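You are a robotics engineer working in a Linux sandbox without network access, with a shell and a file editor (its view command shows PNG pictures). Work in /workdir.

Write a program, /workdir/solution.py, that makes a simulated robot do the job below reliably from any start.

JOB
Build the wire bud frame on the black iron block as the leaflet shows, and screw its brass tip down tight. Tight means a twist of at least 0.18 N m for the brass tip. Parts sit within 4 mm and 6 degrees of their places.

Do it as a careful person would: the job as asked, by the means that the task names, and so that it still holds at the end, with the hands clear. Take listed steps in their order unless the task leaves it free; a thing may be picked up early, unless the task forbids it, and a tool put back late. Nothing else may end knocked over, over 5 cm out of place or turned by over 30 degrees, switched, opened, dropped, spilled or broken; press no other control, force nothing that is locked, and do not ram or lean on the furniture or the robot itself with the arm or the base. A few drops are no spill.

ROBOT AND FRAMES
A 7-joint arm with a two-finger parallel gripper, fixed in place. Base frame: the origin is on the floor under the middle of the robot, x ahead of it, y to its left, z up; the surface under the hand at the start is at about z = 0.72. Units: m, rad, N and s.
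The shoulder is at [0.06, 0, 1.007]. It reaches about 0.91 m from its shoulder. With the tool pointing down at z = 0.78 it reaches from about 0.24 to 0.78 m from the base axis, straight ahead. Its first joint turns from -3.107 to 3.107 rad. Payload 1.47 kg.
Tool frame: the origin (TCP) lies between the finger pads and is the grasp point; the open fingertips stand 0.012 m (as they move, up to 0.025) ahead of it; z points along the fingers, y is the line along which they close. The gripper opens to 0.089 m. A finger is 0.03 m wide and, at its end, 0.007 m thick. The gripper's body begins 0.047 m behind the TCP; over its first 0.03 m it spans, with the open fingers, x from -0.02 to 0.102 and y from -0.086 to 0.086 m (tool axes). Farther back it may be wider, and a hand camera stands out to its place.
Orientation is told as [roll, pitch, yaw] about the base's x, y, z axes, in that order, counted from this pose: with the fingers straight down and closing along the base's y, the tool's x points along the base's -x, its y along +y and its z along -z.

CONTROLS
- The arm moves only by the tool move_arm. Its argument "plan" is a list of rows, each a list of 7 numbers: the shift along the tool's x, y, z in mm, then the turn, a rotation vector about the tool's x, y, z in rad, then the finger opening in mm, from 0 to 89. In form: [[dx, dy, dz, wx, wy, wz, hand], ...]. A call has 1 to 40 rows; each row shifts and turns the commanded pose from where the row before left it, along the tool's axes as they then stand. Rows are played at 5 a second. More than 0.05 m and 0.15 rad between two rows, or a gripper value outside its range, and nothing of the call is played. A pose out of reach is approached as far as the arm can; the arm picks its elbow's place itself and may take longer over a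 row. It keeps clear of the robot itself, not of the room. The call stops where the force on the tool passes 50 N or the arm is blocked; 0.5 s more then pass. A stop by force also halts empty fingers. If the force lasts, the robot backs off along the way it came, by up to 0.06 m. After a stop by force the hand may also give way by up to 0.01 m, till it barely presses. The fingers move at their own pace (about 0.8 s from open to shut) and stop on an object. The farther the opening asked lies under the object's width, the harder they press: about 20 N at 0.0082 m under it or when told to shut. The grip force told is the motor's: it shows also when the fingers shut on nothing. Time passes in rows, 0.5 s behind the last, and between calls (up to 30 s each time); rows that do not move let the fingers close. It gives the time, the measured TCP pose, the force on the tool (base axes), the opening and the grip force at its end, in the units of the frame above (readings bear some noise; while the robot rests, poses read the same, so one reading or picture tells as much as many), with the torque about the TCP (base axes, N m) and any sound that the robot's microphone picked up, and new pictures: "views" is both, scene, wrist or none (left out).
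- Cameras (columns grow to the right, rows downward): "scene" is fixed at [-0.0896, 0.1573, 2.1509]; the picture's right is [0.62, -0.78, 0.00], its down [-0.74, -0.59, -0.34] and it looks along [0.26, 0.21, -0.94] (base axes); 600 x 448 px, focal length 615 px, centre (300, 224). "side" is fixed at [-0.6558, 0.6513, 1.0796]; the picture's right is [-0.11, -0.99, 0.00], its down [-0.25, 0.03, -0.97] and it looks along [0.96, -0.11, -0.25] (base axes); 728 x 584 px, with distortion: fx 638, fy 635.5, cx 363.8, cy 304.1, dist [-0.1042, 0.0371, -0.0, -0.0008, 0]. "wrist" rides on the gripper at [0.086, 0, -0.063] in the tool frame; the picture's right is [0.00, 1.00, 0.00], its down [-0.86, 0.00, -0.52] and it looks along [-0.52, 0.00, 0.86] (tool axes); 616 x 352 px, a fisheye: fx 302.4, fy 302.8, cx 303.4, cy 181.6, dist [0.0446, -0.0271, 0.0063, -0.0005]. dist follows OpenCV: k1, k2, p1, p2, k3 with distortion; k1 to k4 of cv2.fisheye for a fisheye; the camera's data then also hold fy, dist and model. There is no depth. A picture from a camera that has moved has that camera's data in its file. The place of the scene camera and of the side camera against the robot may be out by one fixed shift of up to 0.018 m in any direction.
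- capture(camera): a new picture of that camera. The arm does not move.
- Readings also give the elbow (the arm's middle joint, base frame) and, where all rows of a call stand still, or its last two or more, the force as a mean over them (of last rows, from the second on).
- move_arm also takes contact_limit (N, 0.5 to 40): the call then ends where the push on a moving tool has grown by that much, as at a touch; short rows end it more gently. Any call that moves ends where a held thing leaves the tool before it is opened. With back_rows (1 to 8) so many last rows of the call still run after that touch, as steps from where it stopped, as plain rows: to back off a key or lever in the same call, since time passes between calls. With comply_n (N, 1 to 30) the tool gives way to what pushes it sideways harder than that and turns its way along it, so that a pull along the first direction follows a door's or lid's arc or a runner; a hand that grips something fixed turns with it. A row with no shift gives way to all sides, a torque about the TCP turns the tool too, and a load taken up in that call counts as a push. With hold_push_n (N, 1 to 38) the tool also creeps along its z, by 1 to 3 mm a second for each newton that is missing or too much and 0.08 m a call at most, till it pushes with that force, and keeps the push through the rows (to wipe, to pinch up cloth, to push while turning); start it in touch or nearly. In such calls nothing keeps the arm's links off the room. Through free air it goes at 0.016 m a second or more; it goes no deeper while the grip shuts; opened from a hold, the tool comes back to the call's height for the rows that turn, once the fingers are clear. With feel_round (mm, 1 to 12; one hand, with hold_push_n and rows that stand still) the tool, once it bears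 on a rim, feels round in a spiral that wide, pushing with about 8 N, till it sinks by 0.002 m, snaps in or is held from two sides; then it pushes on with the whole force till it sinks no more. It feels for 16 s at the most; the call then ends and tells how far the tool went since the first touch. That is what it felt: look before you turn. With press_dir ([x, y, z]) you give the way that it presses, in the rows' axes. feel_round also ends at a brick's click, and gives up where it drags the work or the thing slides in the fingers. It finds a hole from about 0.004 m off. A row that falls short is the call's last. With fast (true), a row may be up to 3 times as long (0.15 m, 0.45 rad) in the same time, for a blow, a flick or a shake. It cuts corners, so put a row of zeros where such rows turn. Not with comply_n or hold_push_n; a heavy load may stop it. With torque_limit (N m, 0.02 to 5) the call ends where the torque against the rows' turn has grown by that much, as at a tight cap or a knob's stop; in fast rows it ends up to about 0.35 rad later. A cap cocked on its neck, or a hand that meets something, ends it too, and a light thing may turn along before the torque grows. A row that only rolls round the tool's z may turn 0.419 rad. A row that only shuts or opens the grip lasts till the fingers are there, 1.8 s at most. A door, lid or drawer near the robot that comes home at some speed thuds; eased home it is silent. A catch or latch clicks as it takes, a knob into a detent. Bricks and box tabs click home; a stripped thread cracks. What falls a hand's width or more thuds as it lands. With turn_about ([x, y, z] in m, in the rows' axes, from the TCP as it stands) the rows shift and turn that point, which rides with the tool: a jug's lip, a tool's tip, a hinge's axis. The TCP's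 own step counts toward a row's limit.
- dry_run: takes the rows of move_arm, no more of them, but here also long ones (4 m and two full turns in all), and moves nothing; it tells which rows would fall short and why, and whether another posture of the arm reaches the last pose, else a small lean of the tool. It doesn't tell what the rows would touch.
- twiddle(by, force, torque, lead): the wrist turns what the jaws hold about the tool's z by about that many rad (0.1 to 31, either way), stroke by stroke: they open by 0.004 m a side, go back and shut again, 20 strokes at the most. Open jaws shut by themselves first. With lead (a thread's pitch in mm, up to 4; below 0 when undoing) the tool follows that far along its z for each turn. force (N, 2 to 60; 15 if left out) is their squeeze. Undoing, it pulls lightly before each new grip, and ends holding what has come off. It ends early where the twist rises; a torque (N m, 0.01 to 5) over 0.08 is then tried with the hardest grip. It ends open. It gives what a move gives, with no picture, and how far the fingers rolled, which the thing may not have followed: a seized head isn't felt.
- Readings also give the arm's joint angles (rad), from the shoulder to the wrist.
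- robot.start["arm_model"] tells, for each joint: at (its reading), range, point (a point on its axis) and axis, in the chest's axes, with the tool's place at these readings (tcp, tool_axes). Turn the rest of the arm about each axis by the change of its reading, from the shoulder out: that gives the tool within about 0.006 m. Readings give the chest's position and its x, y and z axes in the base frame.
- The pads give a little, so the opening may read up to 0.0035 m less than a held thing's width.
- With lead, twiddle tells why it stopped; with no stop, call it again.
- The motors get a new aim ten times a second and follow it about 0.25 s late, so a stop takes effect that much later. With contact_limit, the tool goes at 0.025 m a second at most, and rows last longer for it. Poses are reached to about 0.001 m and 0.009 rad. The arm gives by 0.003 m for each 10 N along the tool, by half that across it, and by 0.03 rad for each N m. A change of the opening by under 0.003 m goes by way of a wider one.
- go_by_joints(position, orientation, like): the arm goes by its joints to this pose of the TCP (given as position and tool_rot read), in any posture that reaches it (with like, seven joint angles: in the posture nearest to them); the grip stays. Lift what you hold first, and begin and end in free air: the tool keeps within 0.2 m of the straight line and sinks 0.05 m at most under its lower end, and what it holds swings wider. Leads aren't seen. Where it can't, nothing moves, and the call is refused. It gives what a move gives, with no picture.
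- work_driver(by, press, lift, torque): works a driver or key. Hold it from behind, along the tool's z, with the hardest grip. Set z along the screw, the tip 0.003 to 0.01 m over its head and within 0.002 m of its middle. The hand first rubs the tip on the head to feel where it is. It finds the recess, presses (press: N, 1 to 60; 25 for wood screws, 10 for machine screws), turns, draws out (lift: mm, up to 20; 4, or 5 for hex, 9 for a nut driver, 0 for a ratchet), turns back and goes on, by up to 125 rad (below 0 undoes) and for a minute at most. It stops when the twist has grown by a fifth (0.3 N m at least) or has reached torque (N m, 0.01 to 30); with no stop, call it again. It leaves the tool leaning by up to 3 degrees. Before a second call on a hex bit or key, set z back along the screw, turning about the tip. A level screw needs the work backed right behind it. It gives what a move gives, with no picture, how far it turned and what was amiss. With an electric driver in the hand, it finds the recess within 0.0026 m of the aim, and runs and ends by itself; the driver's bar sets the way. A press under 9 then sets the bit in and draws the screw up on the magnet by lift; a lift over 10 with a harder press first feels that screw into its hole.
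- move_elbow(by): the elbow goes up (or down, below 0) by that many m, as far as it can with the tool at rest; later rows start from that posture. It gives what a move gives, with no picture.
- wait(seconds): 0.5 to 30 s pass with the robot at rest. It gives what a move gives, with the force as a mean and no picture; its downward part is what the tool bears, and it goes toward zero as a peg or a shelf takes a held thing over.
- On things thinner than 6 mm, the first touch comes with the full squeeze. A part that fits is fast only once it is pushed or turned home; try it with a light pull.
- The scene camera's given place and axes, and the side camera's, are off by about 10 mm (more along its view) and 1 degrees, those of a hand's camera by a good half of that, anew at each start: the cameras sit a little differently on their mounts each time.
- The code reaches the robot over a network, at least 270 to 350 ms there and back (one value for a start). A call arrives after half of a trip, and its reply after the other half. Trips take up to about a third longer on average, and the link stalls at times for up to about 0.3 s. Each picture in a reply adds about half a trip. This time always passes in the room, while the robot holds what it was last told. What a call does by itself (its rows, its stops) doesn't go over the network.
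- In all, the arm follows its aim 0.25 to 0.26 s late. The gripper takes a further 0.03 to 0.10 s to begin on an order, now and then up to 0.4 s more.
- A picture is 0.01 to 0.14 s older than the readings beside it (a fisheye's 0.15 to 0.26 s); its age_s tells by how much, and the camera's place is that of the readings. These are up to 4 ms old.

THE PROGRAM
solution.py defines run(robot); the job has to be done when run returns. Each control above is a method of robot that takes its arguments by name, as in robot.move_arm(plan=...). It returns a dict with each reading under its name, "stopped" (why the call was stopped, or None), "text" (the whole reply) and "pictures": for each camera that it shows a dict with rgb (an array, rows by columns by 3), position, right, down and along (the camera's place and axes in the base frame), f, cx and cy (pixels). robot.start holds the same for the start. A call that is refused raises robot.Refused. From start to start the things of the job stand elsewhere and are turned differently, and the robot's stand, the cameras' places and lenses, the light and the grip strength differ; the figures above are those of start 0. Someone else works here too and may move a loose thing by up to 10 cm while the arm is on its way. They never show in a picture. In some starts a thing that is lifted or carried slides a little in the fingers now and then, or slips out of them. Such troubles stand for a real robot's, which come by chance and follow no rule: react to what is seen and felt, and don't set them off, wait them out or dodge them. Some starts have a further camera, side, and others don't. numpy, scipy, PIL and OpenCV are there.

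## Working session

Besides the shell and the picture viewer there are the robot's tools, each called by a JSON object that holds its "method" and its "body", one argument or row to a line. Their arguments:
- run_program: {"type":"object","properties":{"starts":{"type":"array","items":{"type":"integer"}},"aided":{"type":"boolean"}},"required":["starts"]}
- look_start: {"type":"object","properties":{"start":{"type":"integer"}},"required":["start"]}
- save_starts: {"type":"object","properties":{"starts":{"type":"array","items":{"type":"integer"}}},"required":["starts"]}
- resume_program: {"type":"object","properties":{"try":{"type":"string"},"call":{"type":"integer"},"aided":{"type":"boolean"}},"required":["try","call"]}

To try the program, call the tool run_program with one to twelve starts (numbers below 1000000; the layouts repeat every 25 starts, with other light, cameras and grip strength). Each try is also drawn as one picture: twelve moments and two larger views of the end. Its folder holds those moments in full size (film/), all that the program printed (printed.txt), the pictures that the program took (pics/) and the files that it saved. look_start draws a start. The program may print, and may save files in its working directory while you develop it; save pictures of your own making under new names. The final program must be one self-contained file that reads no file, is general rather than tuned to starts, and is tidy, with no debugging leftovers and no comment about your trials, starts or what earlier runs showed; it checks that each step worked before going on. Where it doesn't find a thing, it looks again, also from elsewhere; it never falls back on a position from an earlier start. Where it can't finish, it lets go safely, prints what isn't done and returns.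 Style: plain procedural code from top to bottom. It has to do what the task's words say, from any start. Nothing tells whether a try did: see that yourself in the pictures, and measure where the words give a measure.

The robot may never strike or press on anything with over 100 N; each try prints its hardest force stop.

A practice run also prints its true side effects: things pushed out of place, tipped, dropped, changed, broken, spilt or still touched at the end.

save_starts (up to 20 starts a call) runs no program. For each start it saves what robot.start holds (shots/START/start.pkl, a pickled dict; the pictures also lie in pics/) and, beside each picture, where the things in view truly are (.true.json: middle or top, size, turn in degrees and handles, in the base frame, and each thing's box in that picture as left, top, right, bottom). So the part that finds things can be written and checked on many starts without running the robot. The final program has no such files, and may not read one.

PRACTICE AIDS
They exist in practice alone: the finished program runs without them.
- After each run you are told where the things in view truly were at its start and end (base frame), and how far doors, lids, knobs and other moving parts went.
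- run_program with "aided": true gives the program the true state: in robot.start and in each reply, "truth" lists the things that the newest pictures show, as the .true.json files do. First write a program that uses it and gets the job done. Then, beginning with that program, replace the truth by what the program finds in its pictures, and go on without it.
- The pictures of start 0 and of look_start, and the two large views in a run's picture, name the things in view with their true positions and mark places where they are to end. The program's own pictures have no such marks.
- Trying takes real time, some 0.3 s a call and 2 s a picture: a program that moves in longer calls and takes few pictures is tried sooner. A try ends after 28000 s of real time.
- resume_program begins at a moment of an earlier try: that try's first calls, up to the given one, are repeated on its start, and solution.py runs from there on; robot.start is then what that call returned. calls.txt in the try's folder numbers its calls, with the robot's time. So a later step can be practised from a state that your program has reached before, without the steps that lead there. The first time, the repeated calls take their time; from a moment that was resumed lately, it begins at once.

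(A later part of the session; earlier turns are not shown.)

```bash
cd /workdir; cat dev/e7.py; cat dev/known.py | head -60; cat tab.py; cat dev/mont.py
```

```text
S=np.array([.06,0,1.007])
def stretch(p,R):
    v=p-S;h=v@R[:,2];rho=np.linalg.norm(v-h*R[:,2])
    return np.hypot(rho-.076,h-.247)
def lean(p,yaw,lim=.63):
    az=np.arctan2(p[1],p[0]-.06);ax=np.array([np.sin(az),-np.cos(az),0])
    for t in np.arange(0,1.1,.05):
        R=rv(ax*t)@frame(yaw)
        if stretch(p,R)<lim:break
    return R
def view(t,dist,yaw,off=0.,lim=.625):
    az=np.arctan2(t[1],t[0]-.06);ax=np.array([np.sin(az),-np.cos(az),0])
    for tl in np.arange(0,1.3,.05):
        R=rv(ax*tl)@frame(yaw)
        d=R@rv([0,off,0])@CAMR[:,2]
        p=np.array(t)-d*dist-R@CAMP
        if stretch(p,R)<lim:break
    return p,R
def look(tag,p,R,**kw):
    r=dict(mv(p,R,hold=1,views='wrist',step=.05*.98,astep=.147,**kw));r['tag']=tag;LOG.append(r);return r
def run(robot):
    init(robot)
    K=min(KNOWN.values(),key=lambda k:np.linalg.norm(np.array(k['p'])-robot.start['position']))['T']
    g=lambda n:[np.array(t[1]) for t in K if t[0]==n]
    b=g('iron block')[0];b[2]=.75
    a=np.radians(np.mean([t[2] for t in K if t[0]=='wire rib']));e=np.array([np.cos(a),np.sin(a),0]);n=np.array([-e[1],e[0],0])
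    az=np.arctan2(b[1],b[0]-.06)
    sync();mv([A.p[0],A.p[1],1.08])
    p=np.array([.06+.42*np.cos(az),.42*np.sin(az),1.08]);gj(p,frame(az+np.pi));sync()
    for y in (-2.2,-.9,0.4,2.0):
        look('cal',*view(b,.35,az+np.pi+y,.22))
    look('cal',*view(b+[0,0,0],.36,az+np.pi+.9,-.1))
    ribs=sorted(g('wire rib'),key=lambda r:-(r-b)@n)
    L=g('small twisted hoop')[0];Rr=g('large twisted hoop')[0]
    look('boardL',*view(L-n*.12,.36,a+np.pi,.2))
    look('band',*view(L+n*.03,.33,a+np.pi,.2))
    for i in (0,3,4,7):
        p=ribs[i]-e*.012;p[2]=1.0
        look('rib',p,lean(p,a+np.pi))
    mv(A.p+[0,0,.02]);
    look('boardR',*view(Rr+n*.1,.36,a+np.pi,.2))
    look('end',*view(Rr-n*.15,.36,a+np.pi,.15))
    for nm in ('crown cup','brass tip'):
        t=g(nm)[0];z=np.arctan2(t[1],t[0]-.06)
        for y in (-.8,.8):
            p,R=view(t,.34,z+np.pi+y,.25)
            p[2]=max(p[2],1.0)
            look(nm,p,R)
    mv(A.p+[0,0,.0]);shot('scene')
    save()
KNOWN={0: {'p': [0.1317, 0.4377, 1.0124], 'T': [('iron block', [0.286, 0.505, 0.848], -48.0), ('wire rib', [0.159, 0.568, 0.846], 44.0), ('wire rib', [0.13, 0.598, 0.846], 44.0), ('wire rib', [0.101, 0.629, 0.846], 44.0), ('wire rib', [0.072, 0.659, 0.846], 44.0), ('wire rib', [0.346, 0.391, 0.846], 45.0), ('wire rib', [0.375, 0.362, 0.846], 45.0), ('wire rib', [0.405, 0.332, 0.846], 45.0), ('wire rib', [0.435, 0.302, 0.846], 45.0), ('woven wire band', [-0.003, 0.749, 0.74], -46.0), ('large twisted hoop', [0.523, 0.225, 0.744], -45.0), ('small twisted hoop', [-0.003, 0.749, 0.744], -46.0), ('crown cup', [0.666, 0.132, 0.731], 139.0), ('brass tip', [0.415, 0.17, 0.742], -37.0), ('parts board', [0.059, 0.684, 0.733], -46.0)]}, 1: {'p': [0.4129, 0.2708, 1.0247], 'T': [('iron block', [0.463, 0.337, 0.848], -54.0), ('wire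 rib', [0.348, 0.447, 0.846], 44.0), ('wire rib', [0.319, 0.477, 0.846], 44.0), ('wire rib', [0.29, 0.507, 0.846], 44.0), ('wire rib', [0.261, 0.537, 0.846], 44.0), ('wire rib', [0.57, 0.233, 0.846], 43.0), ('wire rib', [0.599, 0.202, 0.846], 43.0), ('wire rib', [0.627, 0.171, 0.846], 43.0), ('wire rib', [0.656, 0.14, 0.846], 43.0), ('woven wire band', [0.184, 0.627, 0.74], -46.0), ('large twisted hoop', [0.741, 0.061, 0.744], -47.0), ('small twisted hoop', [0.184, 0.627, 0.744], -46.0), ('crown cup', [0.734, 0.068, 0.74], -47.0), ('brass tip', [0.751, 0.338, 0.738], -162.0), ('parts board', [0.687, 0.119, 0.733], -47.0)]}, 2: {'p': [0.3407, -0.2295, 0.9873], 'T': [('iron block', [0.661, -0.025, 0.848], -83.0), ('wire rib', [0.625, 0.106, 0.846], 0.0), ('wire rib', [0.625, 0.148, 0.846], 0.0), ('wire rib', [0.625, 0.19, 0.846], 0.0), ('wire rib', [0.625, 0.232, 0.846], 0.0), ('wire rib', [0.615, -0.155, 0.846], 2.0), ('wire rib', [0.617, -0.197, 0.846], 2.0), ('wire rib', [0.618, -0.239, 0.846], 2.0), ('wire rib', [0.62, -0.281, 0.846], 2.0), ('woven wire band', [0.633, 0.349, 0.74], -90.0), ('large twisted hoop', [0.632, -0.397, 0.744], -88.0), ('small twisted hoop', [0.633, 0.349, 0.744], -90.0), ('crown cup', [0.524, -0.596, 0.731], 3.0), ('brass tip', [0.581, -0.525, 0.742], 103.0), ('parts board', [0.629, -0.317, 0.733], -88.0)]}, 3: {'p': [-0.0777, 0.4898, 1.0638], 'T': [('iron block', [0.298, 0.452, 0.848], -138.0), ('wire rib', [0.23, 0.587, 0.846], 45.0), ('wire rib', [0.2, 0.616, 0.846], 45.0), ('wire rib', [0.171, 0.646, 0.846], 45.0), ('wire rib', [0.141, 0.676, 0.846], 45.0), ('wire rib', [0.41, 0.385, 0.846], 45.0), ('wire rib', [0.44, 0.355, 0.846], 45.0), ('wire rib', [0.469, 0.325, 0.846], 45.0), ('wire rib', [0.499, 0.295, 0.846], 45.0), ('woven wire band',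 [0.064, 0.765, 0.74], -45.0), ('large twisted hoop', [0.587, 0.218, 0.744], -45.0), ('small twisted hoop', [0.064, 0.765, 0.744], -45.0), ('crown cup', [0.507, 0.455, 0.738], 151.0), ('brass tip', [0.763, 0.152, 0.738], 43.0), ('parts board', [0.127, 0.701, 0.733], -45.0)]}, 4: {'p': [0.4582, 0.0658, 1.0664], 'T': [('iron block', [0.594, 0.02, 0.848], -90.0), ('wire rib', [0.551, 0.169, 0.846], -2.0), ('wire rib', [0.553, 0.211, 0.846], -2.0), ('wire rib', [0.554, 0.253, 0.846], -2.0), ('wire rib', [0.556, 0.295, 0.846], -2.0), ('wire rib', [0.563, -0.11, 0.846], -1.0), ('wire rib', [0.563, -0.152, 0.846], -1.0), ('wire rib', [0.562, -0.194, 0.846], -1.0), ('wire rib', [0.561, -0.236, 0.846], -1.0), ('woven wire band', [0.568, 0.412, 0.74], -92.0), ('large twisted hoop', [0.567, -0.352, 0.744], -91.0), ('small twisted hoop', [0.568, 0.412, 0.744], -92.0), ('crown cup', [0.58, -0.528, 0.731], -71.0), ('brass tip', [0.46, -0.533, 0.738], 49.0), ('parts board', [0.565, 0.322, 0.733], -92.0)]}, 5: {'p': [0.4568, -0.1506, 1.058], 'T': [('iron block', [0.632, 0.023, 0.848], -1.0), ('wire rib', [0.668, 0.157, 0.846], 3.0), ('wire rib', [0.665, 0.199, 0.846], 3.0), ('wire rib', [0.663, 0.241, 0.846], 3.0), ('wire rib', [0.66, 0.283, 0.846], 3.0), ('wire rib', [0.665, -0.115, 0.846], 1.0), ('wire rib', [0.666, -0.157, 0.846], 1.0), ('wire rib', [0.666, -0.199, 0.846], 1.0), ('wire rib', [0.667, -0.241, 0.846], 1.0), ('woven wire band', [0.661, 0.401, 0.74], -87.0), ('large twisted hoop', [0.676, -0.358, 0.744], -89.0), ('small twisted hoop', [0.661, 0.401, 0.744], -87.0), ('crown cup', [0.769, -0.118, 0.74], 49.0), ('brass tip', [0.59, -0.134, 0.747], 97.0), ('parts board', [0.675, -0.278, 0.733], -89.0)]}, 6: {'p': [0.3221, 0.3605, 0.99], 'T': [('iron block', [0.518, 0.4, 0.848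], -32.0), ('wire rib', [0.395, 0.477, 0.846], 47.0), ('wire rib', [0.365, 0.506, 0.846], 47.0), ('wire rib', [0.334, 0.535, 0.846], 47.0), ('wire rib', [0.303, 0.564, 0.846], 47.0), ('wire rib', [0.596, 0.258, 0.846], 46.0), ('wire rib', [0.626, 0.229, 0.846], 46.0), ('wire rib', [0.656, 0.2, 0.846], 46.0), ('wire rib', [0.686, 0.17, 0.846], 46.0), ('woven wire band', [0.223, 0.65, 0.74], -43.0), ('large twisted hoop', [0.775, 0.095, 0.744], -44.0), ('small twisted hoop', [0.223, 0.65, 0.744], -43.0), ('crown cup', [0.464, 0.26, 0.731], 168.0), ('brass tip', [0.731, 0.315, 0.733], 139.0), ('parts board', [0.289, 0.588, 0.733], -43.0)]}, 7: {'p': [0.318, -0.3837, 1.021], 'T': [('iron block', [0.656, -0.031, 0.848], -96.0), ('wire rib', [0.621, 0.106, 0.846], 0.0), ('wire rib', [0.621, 0.148, 0.846], 0.0), ('wire rib', [0.621, 0.19, 0.846], 0.0), ('wire rib', [0.621, 0.232, 0.846], 0.0), ('wire rib', [0.621, -0.168, 0.846], 0.0), ('wire rib', [0.621, -0.21, 0.846], 0.0), ('wire rib', [0.621, -0.252, 0.846], 0.0), ('wire rib', [0.621, -0.294, 0.846], 0.0), ('woven wire band', [0.629, 0.35, 0.74], -90.0), ('large twisted hoop', [0.629, -0.41, 0.744], -90.0), ('small twisted hoop', [0.629, 0.35, 0.744], -90.0), ('crown cup', [0.599, -0.588, 0.731], 56.0), ('brass tip', [0.591, -0.513, 0.747], 5.0), ('parts board', [0.629, -0.33, 0.733], -90.0)]}, 8: {'p': [0.1705, 0.4831, 0.9913], 'T': [('iron block', [0.561, 0.388, 0.848], -47.0), ('wire rib', [0.419, 0.432, 0.846], 42.0), ('wire rib', [0.391, 0.463, 0.846], 42.0), ('wire rib', [0.363, 0.494, 0.846], 42.0), ('wire rib', [0.335, 0.525, 0.846], 42.0), ('wire rib', [0.628, 0.25, 0.846], 45.0), ('wire rib', [0.658, 0.22, 0.846], 45.0), ('wire rib', [0.688, 0.191, 0.846], 45.0), ('wire rib', [0.717, 0.161, 0.846], 45.0), ('woven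 wire band', [0.261, 0.618, 0.74], -48.0), ('large twisted hoop', [0.805, 0.084, 0.744], -45.0), ('small twisted hoop', [0.261, 0.618, 0.744], -48.0), ('crown cup', [0.539, 0.215, 0.736], 118.0), ('brass tip', [0.882, -0.057, 0.738], 109.0), ('parts board', [0.322, 0.551, 0.733], -48.0)]}, 9: {'p': [0.4076, 0.2194, 1.08], 'T': [('iron block', [0.393, 0.474, 0.848], -38.0), ('wire rib', [0.276, 0.584, 0.846], 46.0), ('wire rib', [0.246, 0.614, 0.846], 46.0), ('wire rib', [0.215, 0.643, 0.846], 46.0), ('wire rib', [0.185, 0.672, 0.846], 46.0), ('wire rib', [0.487, 0.391, 0.846], 45.0), ('wire rib', [0.517, 0.362, 0.846], 45.0), ('wire rib', [0.546, 0.332, 0.846], 45.0), ('wire rib', [0.576, 0.302, 0.846], 45.0), ('woven wire band', [0.106, 0.759, 0.74], -44.0), ('large twisted hoop', [0.664, 0.225, 0.744], -45.0), ('small twisted hoop', [0.106, 0.759, 0.744], -44.0), ('crown cup', [0.519, 0.198, 0.735], 129.0), ('brass tip', [0.567, 0.141, 0.738], 134.0), ('parts board', [0.607, 0.282, 0.733], -45.0)]}, 10: {'p': [0.4526, -0.2835, 1.0058], 'T': [('iron block', [0.571, 0.017, 0.848], -16.0), ('wire rib', [0.567, 0.16, 0.846], -2.0), ('wire rib', [0.568, 0.202, 0.846], -2.0), ('wire rib', [0.57, 0.244, 0.846], -2.0), ('wire rib', [0.571, 0.286, 0.846], -2.0), ('wire rib', [0.578, -0.142, 0.846], -2.0), ('wire rib', [0.577, -0.184, 0.846], -2.0), ('wire rib', [0.575, -0.226, 0.846], -2.0), ('wire rib', [0.574, -0.268, 0.846], -2.0), ('woven wire band', [0.584, 0.403, 0.74], -92.0), ('large twisted hoop', [0.578, -0.385, 0.744], -92.0), ('small twisted hoop', [0.584, 0.403, 0.744], -92.0), ('crown cup', [0.569, -0.511, 0.736], -64.0), ('brass tip', [0.504, -0.181, 0.747], 171.0), ('parts board', [0.581, -0.305, 0.733], -92.0)]}, 11: {'p': [0.2808, 0.3598, 0.9967], 'T': [('iron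 block', [0.395, 0.419, 0.848], -38.0), ('wire rib', [0.293, 0.514, 0.846], 45.0), ('wire rib', [0.264, 0.544, 0.846], 45.0), ('wire rib', [0.234, 0.574, 0.846], 45.0), ('wire rib', [0.204, 0.603, 0.846], 45.0), ('wire rib', [0.487, 0.321, 0.846], 45.0), ('wire rib', [0.517, 0.291, 0.846], 45.0), ('wire rib', [0.546, 0.261, 0.846], 45.0), ('wire rib', [0.576, 0.231, 0.846], 45.0), ('woven wire band', [0.127, 0.692, 0.74], -45.0), ('large twisted hoop', [0.664, 0.155, 0.744], -45.0), ('small twisted hoop', [0.127, 0.692, 0.744], -45.0), ('crown cup', [0.721, 0.013, 0.731], 58.0), ('brass tip', [0.66, 0.351, 0.738], -93.0), ('parts board', [0.19, 0.629, 0.733], -45.0)]}, 12: {'p': [0.1855, 0.3407, 0.9902], 'T': [('iron block', [0.572, 0.298, 0.848], -143.0), ('wire rib', [0.417, 0.383, 0.846], 44.0), ('wire rib', [0.387, 0.413, 0.846], 44.0), ('wire rib', [0.358, 0.443, 0.846], 44.0), ('wire rib', [0.329, 0.473, 0.846], 44.0), ('wire rib', [0.628, 0.179, 0.846], 45.0), ('wire rib', [0.658, 0.149, 0.846], 45.0), ('wire rib', [0.688, 0.12, 0.846], 45.0), ('wire rib', [0.717, 0.09, 0.846], 45.0), ('woven wire band', [0.252, 0.563, 0.74], -46.0), ('large twisted hoop', [0.805, 0.013, 0.744], -45.0), ('small twisted hoop', [0.252, 0.563, 0.744], -46.0), ('crown cup', [0.573, 0.071, 0.735], -4.0), ('brass tip', [0.907, -0.136, 0.738], 64.0), ('parts board', [0.315, 0.499, 0.733], -46.0)]}, 13: {'p': [0.4989, -0.19, 0.9747], 'T': [('iron block', [0.698, -0.005, 0.848], -90.0), ('wire rib', [0.649, 0.165, 0.846], 0.0), ('wire rib', [0.649, 0.207, 0.846], 0.0), ('wire rib', [0.649, 0.249, 0.846], 0.0), ('wire rib', [0.649, 0.291, 0.846], 0.0), ('wire rib', [0.671, -0.118, 0.846], 0.0), ('wire rib', [0.671, -0.16, 0.846], 0.0), ('wire rib', [0.671, -0.202, 0.846], 0.0), ('wire rib',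 [0.671, -0.244, 0.846], 0.0), ('woven wire band', [0.658, 0.409, 0.74], -90.0), ('large twisted hoop', [0.679, -0.36, 0.744], -90.0), ('small twisted hoop', [0.658, 0.409, 0.744], -90.0), ('crown cup', [0.772, -0.214, 0.74], 102.0), ('brass tip', [0.564, -0.352, 0.738], 146.0), ('parts board', [0.679, -0.28, 0.733], -90.0)]}, 14: {'p': [0.3173, -0.2816, 1.0755], 'T': [('iron block', [0.53, -0.089, 0.848], -17.0), ('wire rib', [0.518, 0.062, 0.846], 0.0), ('wire rib', [0.517, 0.104, 0.846], 0.0), ('wire rib', [0.517, 0.146, 0.846], 0.0), ('wire rib', [0.517, 0.188, 0.846], 0.0), ('wire rib', [0.52, -0.219, 0.846], -1.0), ('wire rib', [0.519, -0.261, 0.846], -1.0), ('wire rib', [0.519, -0.303, 0.846], -1.0), ('wire rib', [0.518, -0.345, 0.846], -1.0), ('woven wire band', [0.525, 0.306, 0.74], -90.0), ('large twisted hoop', [0.525, -0.462, 0.744], -91.0), ('small twisted hoop', [0.525, 0.306, 0.744], -90.0), ('crown cup', [0.462, -0.632, 0.731], 21.0), ('brass tip', [0.603, -0.667, 0.738], -93.0), ('parts board', [0.526, -0.382, 0.733], -91.0)]}, 15: {'p': [0.2776, -0.4333, 1.0279], 'T': [('iron block', [0.487, -0.402, 0.848], -132.0), ('wire rib', [0.588, -0.295, 0.846], -41.0), ('wire rib', [0.615, -0.263, 0.846], -41.0), ('wire rib', [0.643, -0.231, 0.846], -41.0), ('wire rib', [0.67, -0.199, 0.846], -41.0), ('wire rib', [0.398, -0.482, 0.846], -44.0), ('wire rib', [0.369, -0.513, 0.846], -44.0), ('wire rib', [0.34, -0.543, 0.846], -44.0), ('wire rib', [0.31, -0.573, 0.846], -44.0), ('woven wire band', [0.753, -0.115, 0.74], -131.0), ('large twisted hoop', [0.236, -0.663, 0.744], -134.0), ('small twisted hoop', [0.753, -0.115, 0.744], -131.0), ('crown cup', [0.425, -0.58, 0.74], -130.0), ('brass tip', [0.092, -0.773, 0.738], 124.0), ('parts board', [0.291, -0.605, 0.733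], -134.0)]}, 16: {'p': [0.3667, 0.3616, 1.0214], 'T': [('iron block', [0.483, 0.448, 0.848], -42.0), ('wire rib', [0.347, 0.509, 0.846], 41.0), ('wire rib', [0.319, 0.541, 0.846], 41.0), ('wire rib', [0.291, 0.572, 0.846], 41.0), ('wire rib', [0.264, 0.604, 0.846], 41.0), ('wire rib', [0.56, 0.312, 0.846], 44.0), ('wire rib', [0.59, 0.282, 0.846], 44.0), ('wire rib', [0.619, 0.252, 0.846], 44.0), ('wire rib', [0.648, 0.222, 0.846], 44.0), ('woven wire band', [0.192, 0.698, 0.74], -49.0), ('large twisted hoop', [0.735, 0.144, 0.744], -46.0), ('small twisted hoop', [0.192, 0.698, 0.744], -49.0), ('crown cup', [0.662, 0.38, 0.737], -172.0), ('brass tip', [0.856, -0.007, 0.738], 77.0), ('parts board', [0.251, 0.63, 0.733], -49.0)]}, 17: {'p': [0.2809, -0.2557, 1.0681], 'T': [('iron block', [0.592, 0.025, 0.848], -93.0), ('wire rib', [0.576, 0.161, 0.846], 5.0), ('wire rib', [0.573, 0.202, 0.846], 5.0), ('wire rib', [0.569, 0.244, 0.846], 5.0), ('wire rib', [0.566, 0.286, 0.846], 5.0), ('wire rib', [0.578, -0.126, 0.846], -1.0), ('wire rib', [0.578, -0.168, 0.846], -1.0), ('wire rib', [0.577, -0.21, 0.846], -1.0), ('wire rib', [0.577, -0.252, 0.846], -1.0), ('woven wire band', [0.565, 0.404, 0.74], -85.0), ('large twisted hoop', [0.583, -0.369, 0.744], -91.0), ('small twisted hoop', [0.565, 0.404, 0.744], -85.0), ('crown cup', [0.51, -0.494, 0.736], -102.0), ('brass tip', [0.673, -0.191, 0.747], -12.0)]}, 18: {'p': [0.1541, 0.3995, 1.0681], 'T': [('iron block', [0.34, 0.49, 0.848], -51.0), ('wire rib', [0.207, 0.592, 0.846], 43.0), ('wire rib', [0.178, 0.623, 0.846], 43.0), ('wire rib', [0.149, 0.653, 0.846], 43.0), ('wire rib', [0.121, 0.684, 0.846], 43.0), ('wire rib', [0.416, 0.391, 0.846], 45.0), ('wire rib', [0.446, 0.362, 0.846], 45.0), ('wire rib', [0.476, 0.332, 0.846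], 45.0), ('wire rib', [0.505, 0.302, 0.846], 45.0), ('woven wire band', [0.046, 0.775, 0.74], -47.0), ('large twisted hoop', [0.593, 0.225, 0.744], -45.0), ('small twisted hoop', [0.046, 0.775, 0.744], -47.0), ('crown cup', [0.724, 0.135, 0.731], -128.0), ('brass tip', [0.443, 0.187, 0.738], -176.0)]}, 19: {'p': [0.459, -0.0611, 1.0417], 'T': [('iron block', [0.666, 0.063, 0.848], -97.0), ('wire rib', [0.604, 0.225, 0.846], 0.0), ('wire rib', [0.604, 0.267, 0.846], 0.0), ('wire rib', [0.604, 0.309, 0.846], 0.0), ('wire rib', [0.605, 0.351, 0.846], 0.0), ('wire rib', [0.621, -0.068, 0.846], 0.0), ('wire rib', [0.621, -0.11, 0.846], 0.0), ('wire rib', [0.621, -0.152, 0.846], 0.0), ('wire rib', [0.621, -0.194, 0.846], 0.0), ('woven wire band', [0.613, 0.468, 0.74], -90.0), ('large twisted hoop', [0.629, -0.31, 0.744], -90.0), ('small twisted hoop', [0.613, 0.468, 0.744], -90.0), ('crown cup', [0.74, -0.077, 0.737], -63.0), ('brass tip', [0.5, -0.242, 0.738], 65.0), ('parts board', [0.629, -0.23, 0.733], -90.0)]}, 20: {'p': [0.0336, 0.3892, 1.0703], 'T': [('iron block', [0.451, 0.387, 0.848], -40.0), ('wire rib', [0.315, 0.492, 0.846], 48.0), ('wire rib', [0.284, 0.52, 0.846], 48.0), ('wire rib', [0.253, 0.548, 0.846], 48.0), ('wire rib', [0.221, 0.576, 0.846], 48.0), ('wire rib', [0.522, 0.285, 0.846], 45.0), ('wire rib', [0.552, 0.255, 0.846], 45.0), ('wire rib', [0.582, 0.226, 0.846], 45.0), ('wire rib', [0.611, 0.196, 0.846], 45.0), ('woven wire band', [0.139, 0.66, 0.74], -42.0), ('large twisted hoop', [0.699, 0.119, 0.744], -45.0), ('small twisted hoop', [0.139, 0.66, 0.744], -42.0), ('crown cup', [0.845, 0.016, 0.731], 84.0), ('brass tip', [0.742, -0.055, 0.738], -67.0), ('parts board', [0.206, 0.6, 0.733], -42.0)]}, 21: {'p': [0.3928, -0.1135, 1.0717], 'T': [('iron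 block', [0.562, -0.07, 0.848], -90.0), ('wire rib', [0.521, 0.056, 0.846], 0.0), ('wire rib', [0.521, 0.098, 0.846], 0.0), ('wire rib', [0.521, 0.14, 0.846], 0.0), ('wire rib', [0.521, 0.182, 0.846], 0.0), ('wire rib', [0.518, -0.226, 0.846], 1.0), ('wire rib', [0.519, -0.268, 0.846], 1.0), ('wire rib', [0.519, -0.31, 0.846], 1.0), ('wire rib', [0.52, -0.352, 0.846], 1.0), ('woven wire band', [0.529, 0.3, 0.74], -90.0), ('large twisted hoop', [0.529, -0.468, 0.744], -89.0), ('small twisted hoop', [0.529, 0.3, 0.744], -90.0), ('crown cup', [0.425, -0.188, 0.736], -133.0), ('brass tip', [0.395, -0.465, 0.738], -174.0)]}, 22: {'p': [0.3916, 0.0046, 1.0631], 'T': [('iron block', [0.572, 0.162, 0.848], -92.0), ('wire rib', [0.522, 0.308, 0.846], -1.0), ('wire rib', [0.523, 0.35, 0.846], -1.0), ('wire rib', [0.524, 0.392, 0.846], -1.0), ('wire rib', [0.525, 0.434, 0.846], -1.0), ('wire rib', [0.508, 0.034, 0.846], 0.0), ('wire rib', [0.508, -0.008, 0.846], 0.0), ('wire rib', [0.509, -0.05, 0.846], 0.0), ('wire rib', [0.509, -0.092, 0.846], 0.0), ('woven wire band', [0.535, 0.551, 0.74], -91.0), ('large twisted hoop', [0.517, -0.208, 0.744], -90.0), ('small twisted hoop', [0.535, 0.551, 0.744], -91.0), ('crown cup', [0.493, -0.383, 0.731], -77.0), ('brass tip', [0.611, -0.015, 0.747], -164.0), ('parts board', [0.517, -0.128, 0.733], -90.0)]}, 23: {'p': [0.4333, 0.3122, 0.9968], 'T': [('iron block', [0.34, 0.451, 0.848], -48.0), ('wire rib', [0.204, 0.522, 0.846], 44.0), ('wire rib', [0.175, 0.552, 0.846], 44.0), ('wire rib', [0.145, 0.582, 0.846], 44.0), ('wire rib', [0.116, 0.612, 0.846], 44.0), ('wire rib', [0.416, 0.321, 0.846], 45.0), ('wire rib', [0.446, 0.291, 0.846], 45.0), ('wire rib', [0.476, 0.261, 0.846], 45.0), ('wire rib', [0.505, 0.231, 0.846], 45.0), ('woven wire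 band', [0.04, 0.702, 0.74], -46.0), ('large twisted hoop', [0.593, 0.155, 0.744], -45.0), ('small twisted hoop', [0.04, 0.702, 0.744], -46.0), ('crown cup', [0.59, 0.322, 0.737], 135.0), ('brass tip', [0.549, 0.028, 0.738], 124.0), ('parts board', [0.537, 0.211, 0.733], -45.0)]}, 24: {'p': [0.4023, 0.0159, 1.0824], 'T': [('iron block', [0.669, -0.085, 0.848], -90.0), ('wire rib', [0.619, 0.066, 0.846], 4.0), ('wire rib', [0.616, 0.108, 0.846], 4.0), ('wire rib', [0.613, 0.15, 0.846], 4.0), ('wire rib', [0.611, 0.192, 0.846], 4.0), ('wire rib', [0.627, -0.241, 0.846], -4.0), ('wire rib', [0.624, -0.283, 0.846], -4.0), ('wire rib', [0.621, -0.325, 0.846], -4.0), ('wire rib', [0.618, -0.367, 0.846], -4.0), ('woven wire band', [0.611, 0.31, 0.74], -86.0), ('large twisted hoop', [0.618, -0.483, 0.744], -94.0), ('small twisted hoop', [0.611, 0.31, 0.744], -86.0), ('crown cup', [0.723, -0.222, 0.738], 90.0), ('brass tip', [0.544, -0.351, 0.747], 179.0)]}}
import json,pickle,numpy as np
def things(s):
    d=pickle.load(open(f'/workdir/shots/{s}/start.pkl','rb'))
    th={}
    for c in d['pictures']:
        for t in json.load(open(f'/workdir/shots/{s}/pics/000_{c}.true.json'))['things']:
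            th[(t['name'],tuple(t['centre']))]=t
    return d,list(th.values())
if __name__=='__main__':
  for s in range(40):
    d,T=things(s)
    g=lambda n:[t for t in T if t['name']==n]
    b=np.array(g('iron block')[0]['centre'][:2])
    ribs=g('wire rib')
    a=np.radians(np.round(np.mean([r['yaw'] for r in ribs])/45)*45)
    R=np.array([[np.cos(a),np.sin(a)],[-np.sin(a),np.cos(a)]])
    sh=np.array([.06,0])
    o=f"{s:2d} a{np.degrees(a):.0f} nr{len(ribs)} {'side' if 'side' in d['pictures'] else '-'} blk r{np.linalg.norm(b-sh):.2f} ({(R@(b-sh))[0]:.2f},{(R@(b-sh))[1]:.2f}) y{(g('iron block')[0]['yaw']-np.degrees(a)+22.5)%45-22.5:.0f}"
    for n,k in (('woven wire band','band'),('large twisted hoop','LH'),('crown cup','cup'),('brass tip','tip')):
        if g(n):
            t=g(n)[0];p=np.array(t['centre'][:2]);q=R@(p-b)
            o+=f" | {k} {q[0]:.3f},{q[1]:.3f} r{np.linalg.norm(p-sh):.2f}"
            if k in('cup','tip'):o+=f" z{t['centre'][2]} t{t['tilt']}"
    print(o)
import sys,cv2,numpy as np,glob
def mont(files,cols,scale,out):
    ims=[cv2.imread(f) for f in files]
    h,w=ims[0].shape[:2]
    res=[]
    for f,i in zip(files,ims):
        i=cv2.resize(i,(int(w*scale),int(h*scale)),interpolation=cv2.INTER_CUBIC if scale>1 else cv2.INTER_AREA)
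        cv2.putText(i,f.split('/')[-1][:-4],(4,16),0,.55,(0,255,255),2); res.append(i)
    while len(res)%cols:res.append(np.zeros_like(res[0]))
    cv2.imwrite(out,np.vstack([np.hstack(res[i:i+cols]) for i in range(0,len(res),cols)]))
if __name__=='__main__':
    mont(sys.argv[4:],int(sys.argv[1]),float(sys.argv[2]),sys.argv[3])
```

View /workdir/start0/pics/000_scene.png

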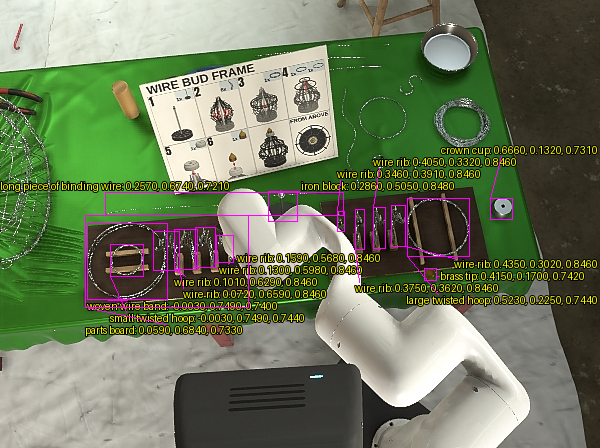

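View /workdir/start0/pics/000_side.png

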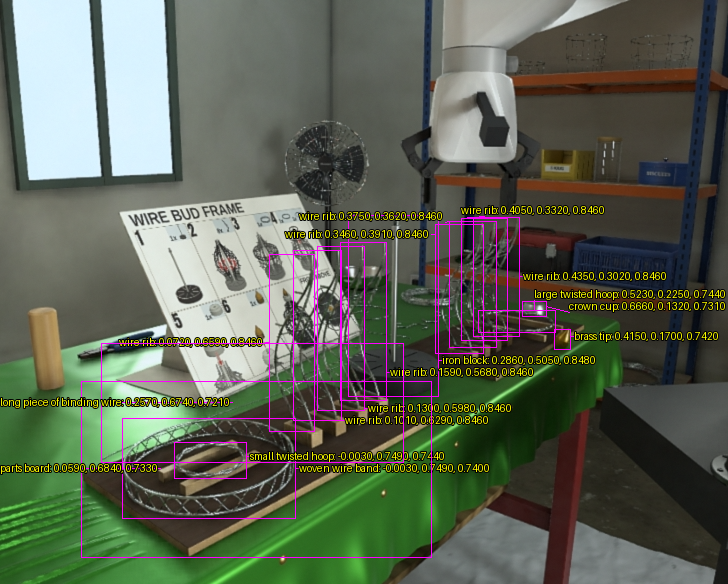

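```bash
cd /workdir; ls runs/009_start0/pics | head -40; python3 dev/mont.py 3 1 v/s0.png $(ls runs/009_start0/pics/*wrist.png | head -18)
```

```text
000_scene.json
000_scene.png
000_side.json
000_side.png
000_wrist.json
000_wrist.png
003_wrist.json
003_wrist.png
005_wrist.json
005_wrist.png
006_wrist.json
006_wrist.png
008_wrist.json
008_wrist.png
009_wrist.json
009_wrist.png
011_wrist.json
011_wrist.png
012_wrist.json
012_wrist.png
013_wrist.json
013_wrist.png
015_wrist.json
015_wrist.png
016_wrist.json
016_wrist.png
017_wrist.json
017_wrist.png
020_wrist.json
020_wrist.png
021_wrist.json
021_wrist.png
023_wrist.json
023_wrist.png
024_wrist.json
024_wrist.png
026_wrist.json
026_wrist.png
027_wrist.json
027_wrist.png
```

View /workdir/v/s0.png

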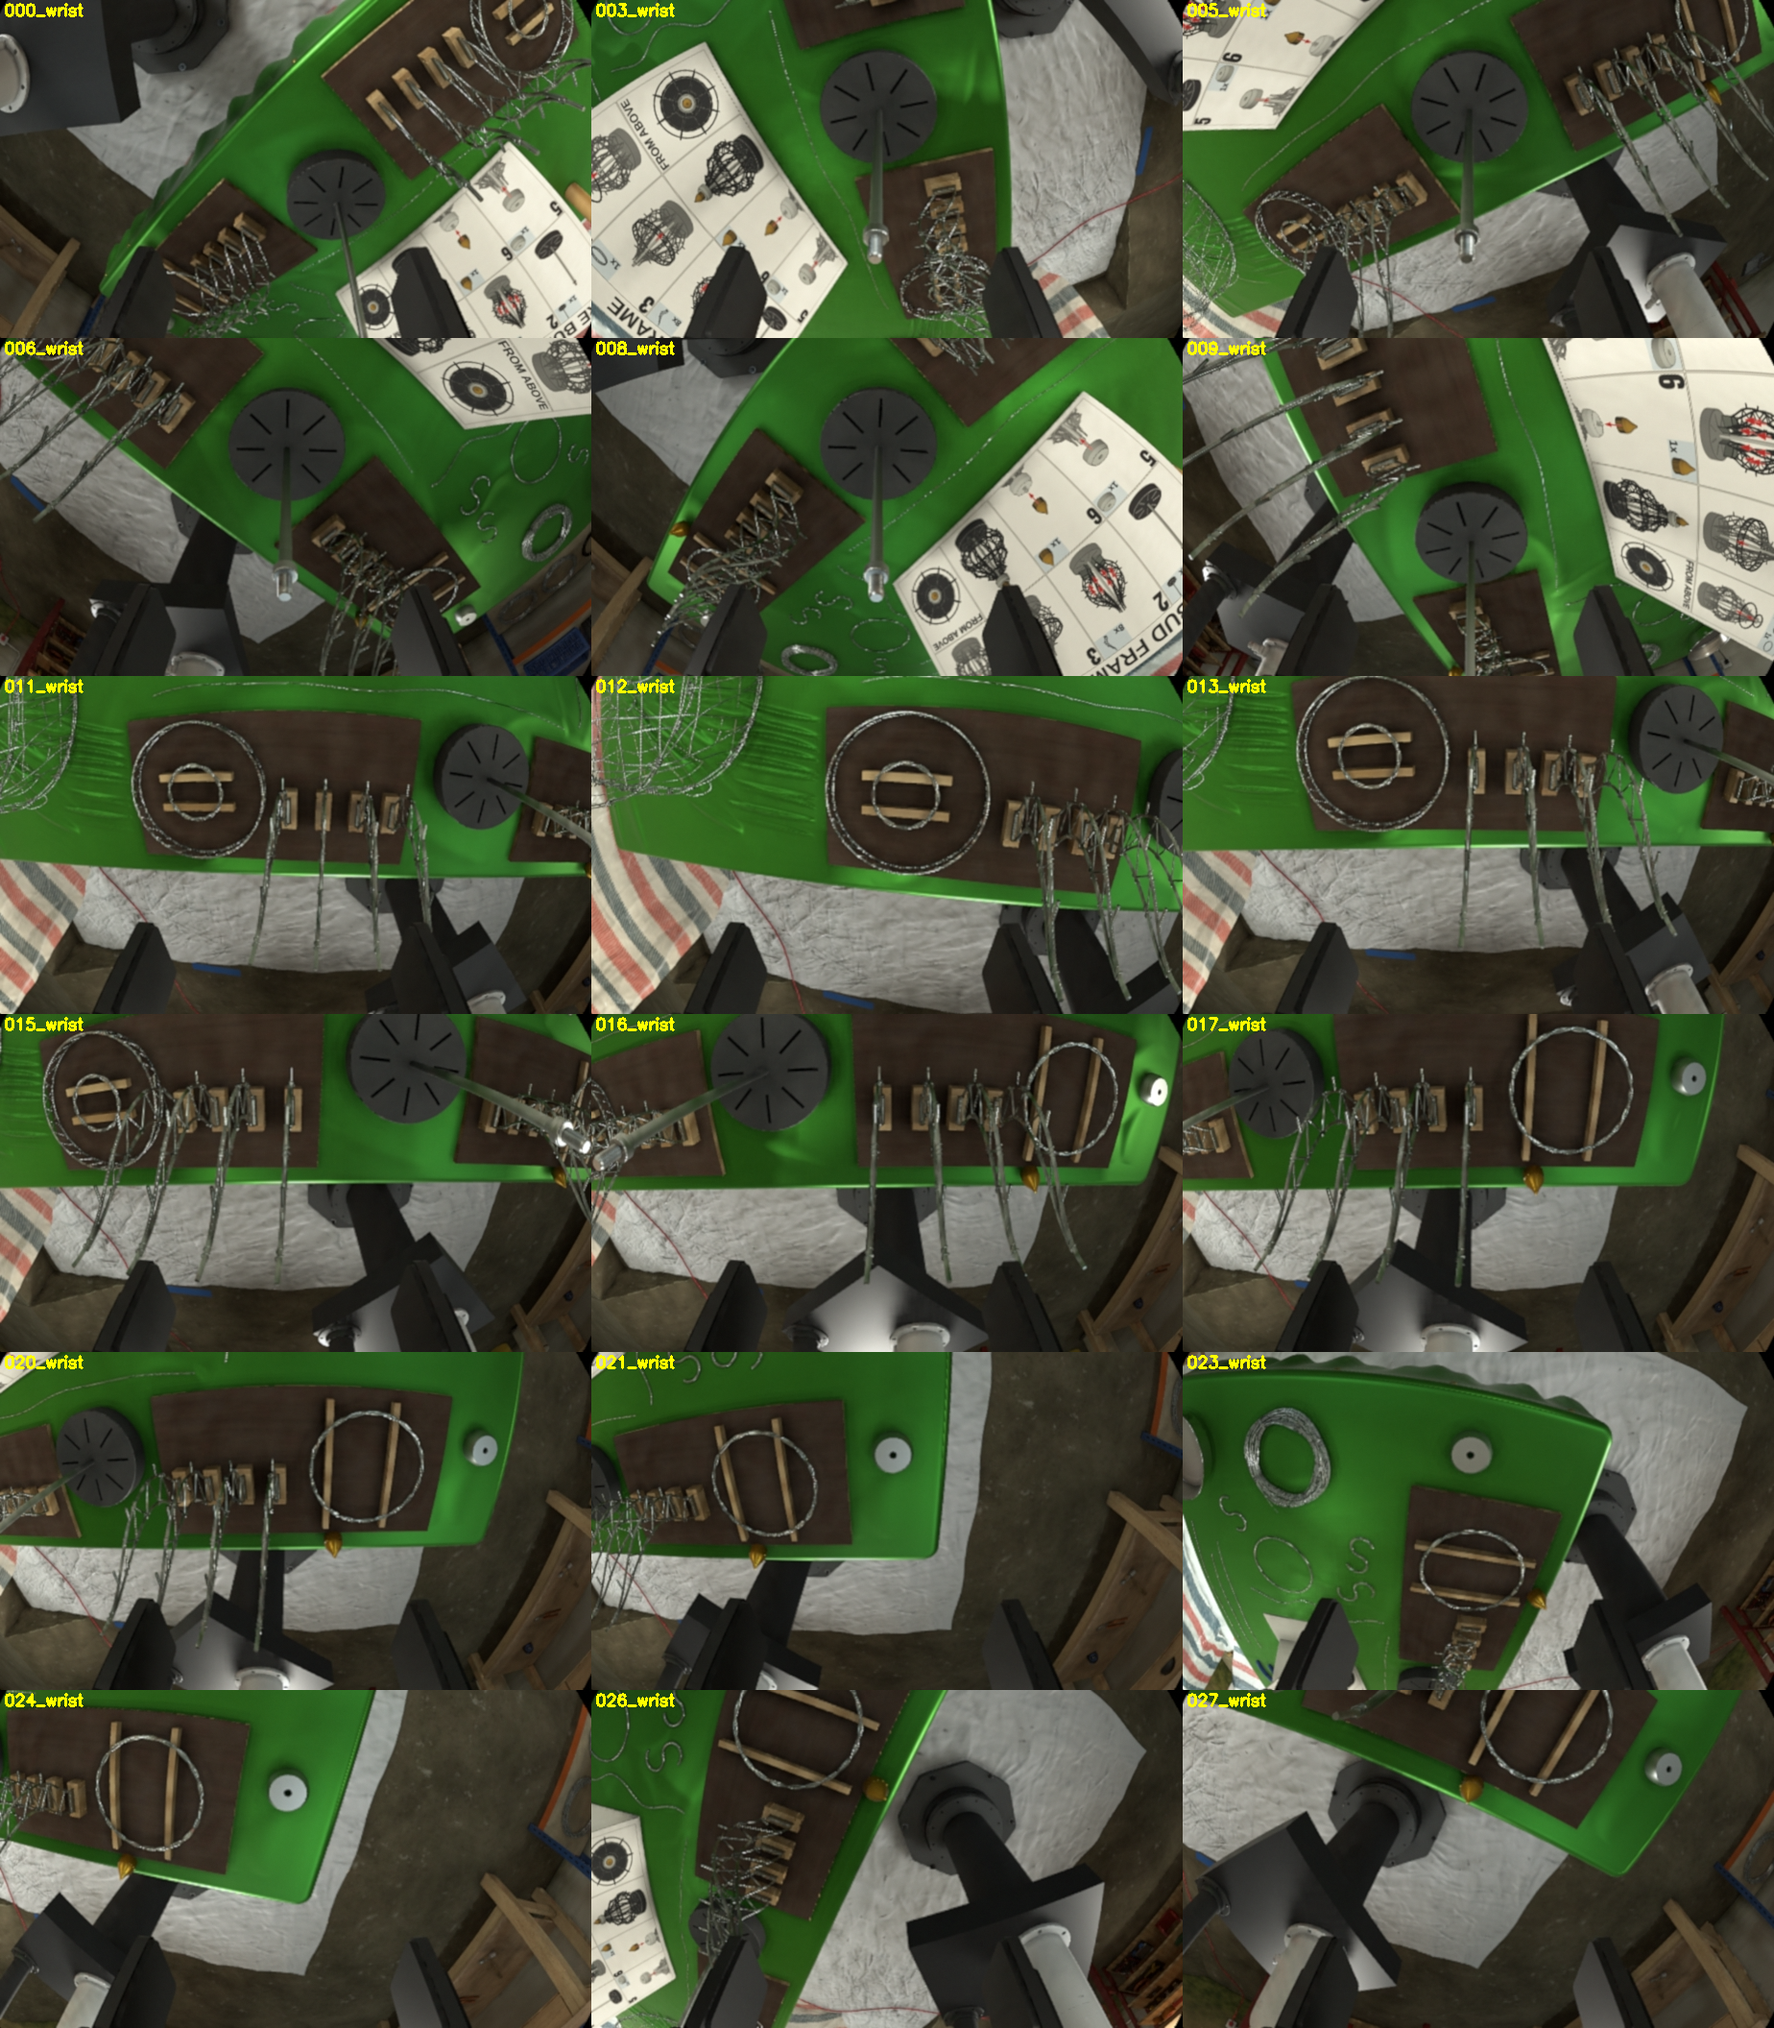

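```bash
cd /workdir; cat > dev/d9.py <<'E'
import sys;sys.path.insert(0,'/workdir/dev')
import pickle,numpy as np,cv2
S9=[0,1,2,3,5,6,7,8,9,12,13,14]
def L9(s): return pickle.load(open(f'/workdir/runs/009_start{s}/log.pkl','rb'))
def sheet(ims,cols,out,scale=1):
    ims=[cv2.resize(np.ascontiguousarray(i),None,fx=scale,fy=scale,interpolation=cv2.INTER_CUBIC if scale>1 else cv2.INTER_AREA) if scale!=1 else i for i in ims]
    while len(ims)%cols:ims.append(np.zeros_like(ims[0]))
    cv2.imwrite(out,np.vstack([np.hstack(ims[i:i+cols]) for i in range(0,len(ims),cols)]))
E
python3 -c "
import sys;sys.path.insert(0,'dev')
from d9 import *
ims=[]
for s in S9:
    L=L9(s);i=L[11]['pictures']['wrist']['rgb'][...,::-1].copy();cv2.putText(i,str(s),(4,20),0,.7,(0,255,255),2);ims.append(i)
sheet(ims,3,'v/a.png')
print([r.get('tag') for r in L]); print({k:v for k,v in L[0]['pictures']['wrist'].items() if k!='rgb'}); print(L[0]['truth'])
"
```

```text
['cal', 'cal', 'cal', 'cal', 'cal', 'boardL', 'band', 'rib', 'rib', 'rib', 'rib', 'boardR', 'end', 'crown cup', 'crown cup', 'brass tip', 'brass tip', None]
{'position': array([ 0.4509, -0.1647,  1.0813]), 'right': array([-0.6817,  0.7316,  0.002 ]), 'down': array([0.6271, 0.583 , 0.5167]), 'along': array([ 0.3768,  0.3534, -0.8562]), 'f': 302.4, 'cx': 303.4, 'cy': 181.6, 'fy': 302.8, 'dist': array([ 0.0446, -0.0271,  0.0063, -0.0005]), 'model': 'fisheye', 'age_s': 0.229}
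[{'name': 'iron block', 'centre': [0.53, -0.089, 0.848], 'size': [0.14, 0.14, 0.257], 'yaw': -17.0, 'tilt': 0, 'foot_top_z': [0.72, 0.977]}, {'name': 'wire rib', 'centre': [0.518, 0.062, 0.846], 'size': [0.087, 0.003, 0.234], 'yaw': 0.0, 'tilt': 2, 'foot_top_z': [0.729, 0.963]}, {'name': 'wire rib', 'centre': [0.517, 0.104, 0.846], 'size': [0.087, 0.003, 0.234], 'yaw': 0.0, 'tilt': 2, 'foot_top_z': [0.729, 0.963]}, {'name': 'wire rib', 'centre': [0.517, 0.146, 0.846], 'size': [0.087, 0.003, 0.234], 'yaw': 0.0, 'tilt': 2, 'foot_top_z': [0.729, 0.963]}, {'name': 'wire rib', 'centre': [0.517, 0.188, 0.846], 'size': [0.087, 0.003, 0.234], 'yaw': 0.0, 'tilt': 2, 'foot_top_z': [0.729, 0.963]}, {'name': 'wire rib', 'centre': [0.52, -0.219, 0.846], 'size': [0.087, 0.003, 0.234], 'yaw': -1.0, 'tilt': 2, 'foot_top_z': [0.729, 0.963]}, {'name': 'wire rib', 'centre': [0.519, -0.261, 0.846], 'size': [0.087, 0.003, 0.234], 'yaw': -1.0, 'tilt': 2, 'foot_top_z': [0.729, 0.963]}, {'name': 'wire rib', 'centre': [0.519, -0.303, 0.846], 'size': [0.087, 0.003, 0.234], 'yaw': -1.0, 'tilt': 2, 'foot_top_z': [0.729, 0.963]}, {'name': 'wire rib', 'centre': [0.518, -0.345, 0.846], 'size': [0.087, 0.003, 0.234], 'yaw': -1.0, 'tilt': 2, 'foot_top_z': [0.729, 0.963]}, {'name': 'woven wire band', 'centre': [0.525, 0.306, 0.74], 'size': [0.184, 0.184, 0.023], 'yaw': -90.0, 'tilt': 0, 'foot_top_z': [0.728, 0.752]}, {'name': 'large twisted hoop', 'centre': [0.525, -0.462, 0.744], 'size': [0.151, 0.151, 0.007], 'yaw': -91.0, 'tilt': 0, 'foot_top_z': [0.74, 0.747]}, {'name': 'small twisted hoop', 'centre': [0.525, 0.306, 0.744], 'size': [0.079, 0.079, 0.007], 'yaw': -90.0, 'tilt': 0, 'foot_top_z': [0.74, 0.747]}, {'name': 'crown cup', 'centre': [0.462, -0.632, 0.731], 'size': [0.05, 0.05, 0.022], 'yaw': 21.0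, 'tilt': 0, 'foot_top_z': [0.72, 0.742]}, {'name': 'brass tip', 'centre': [0.603, -0.667, 0.738], 'size': [0.026, 0.026, 0.036], 'yaw': -93.0, 'tilt': 0, 'foot_top_z': [0.72, 0.756]}, {'name': 'leaflet', 'centre': [0.785, -0.004, 0.853], 'size': [0.42, 0.193, 0.265], 'yaw': -96.0, 'tilt': 0, 'foot_top_z': [0.72, 0.985]}, {'name': 'long piece of binding wire', 'centre': [0.659, 0.045, 0.721], 'corners': [[0.658, 0.34, 0.721], [0.658, 0.34, 0.721], [0.651, -0.25, 0.721], [0.651, -0.25, 0.721]], 'top_z': 0.721}]
```

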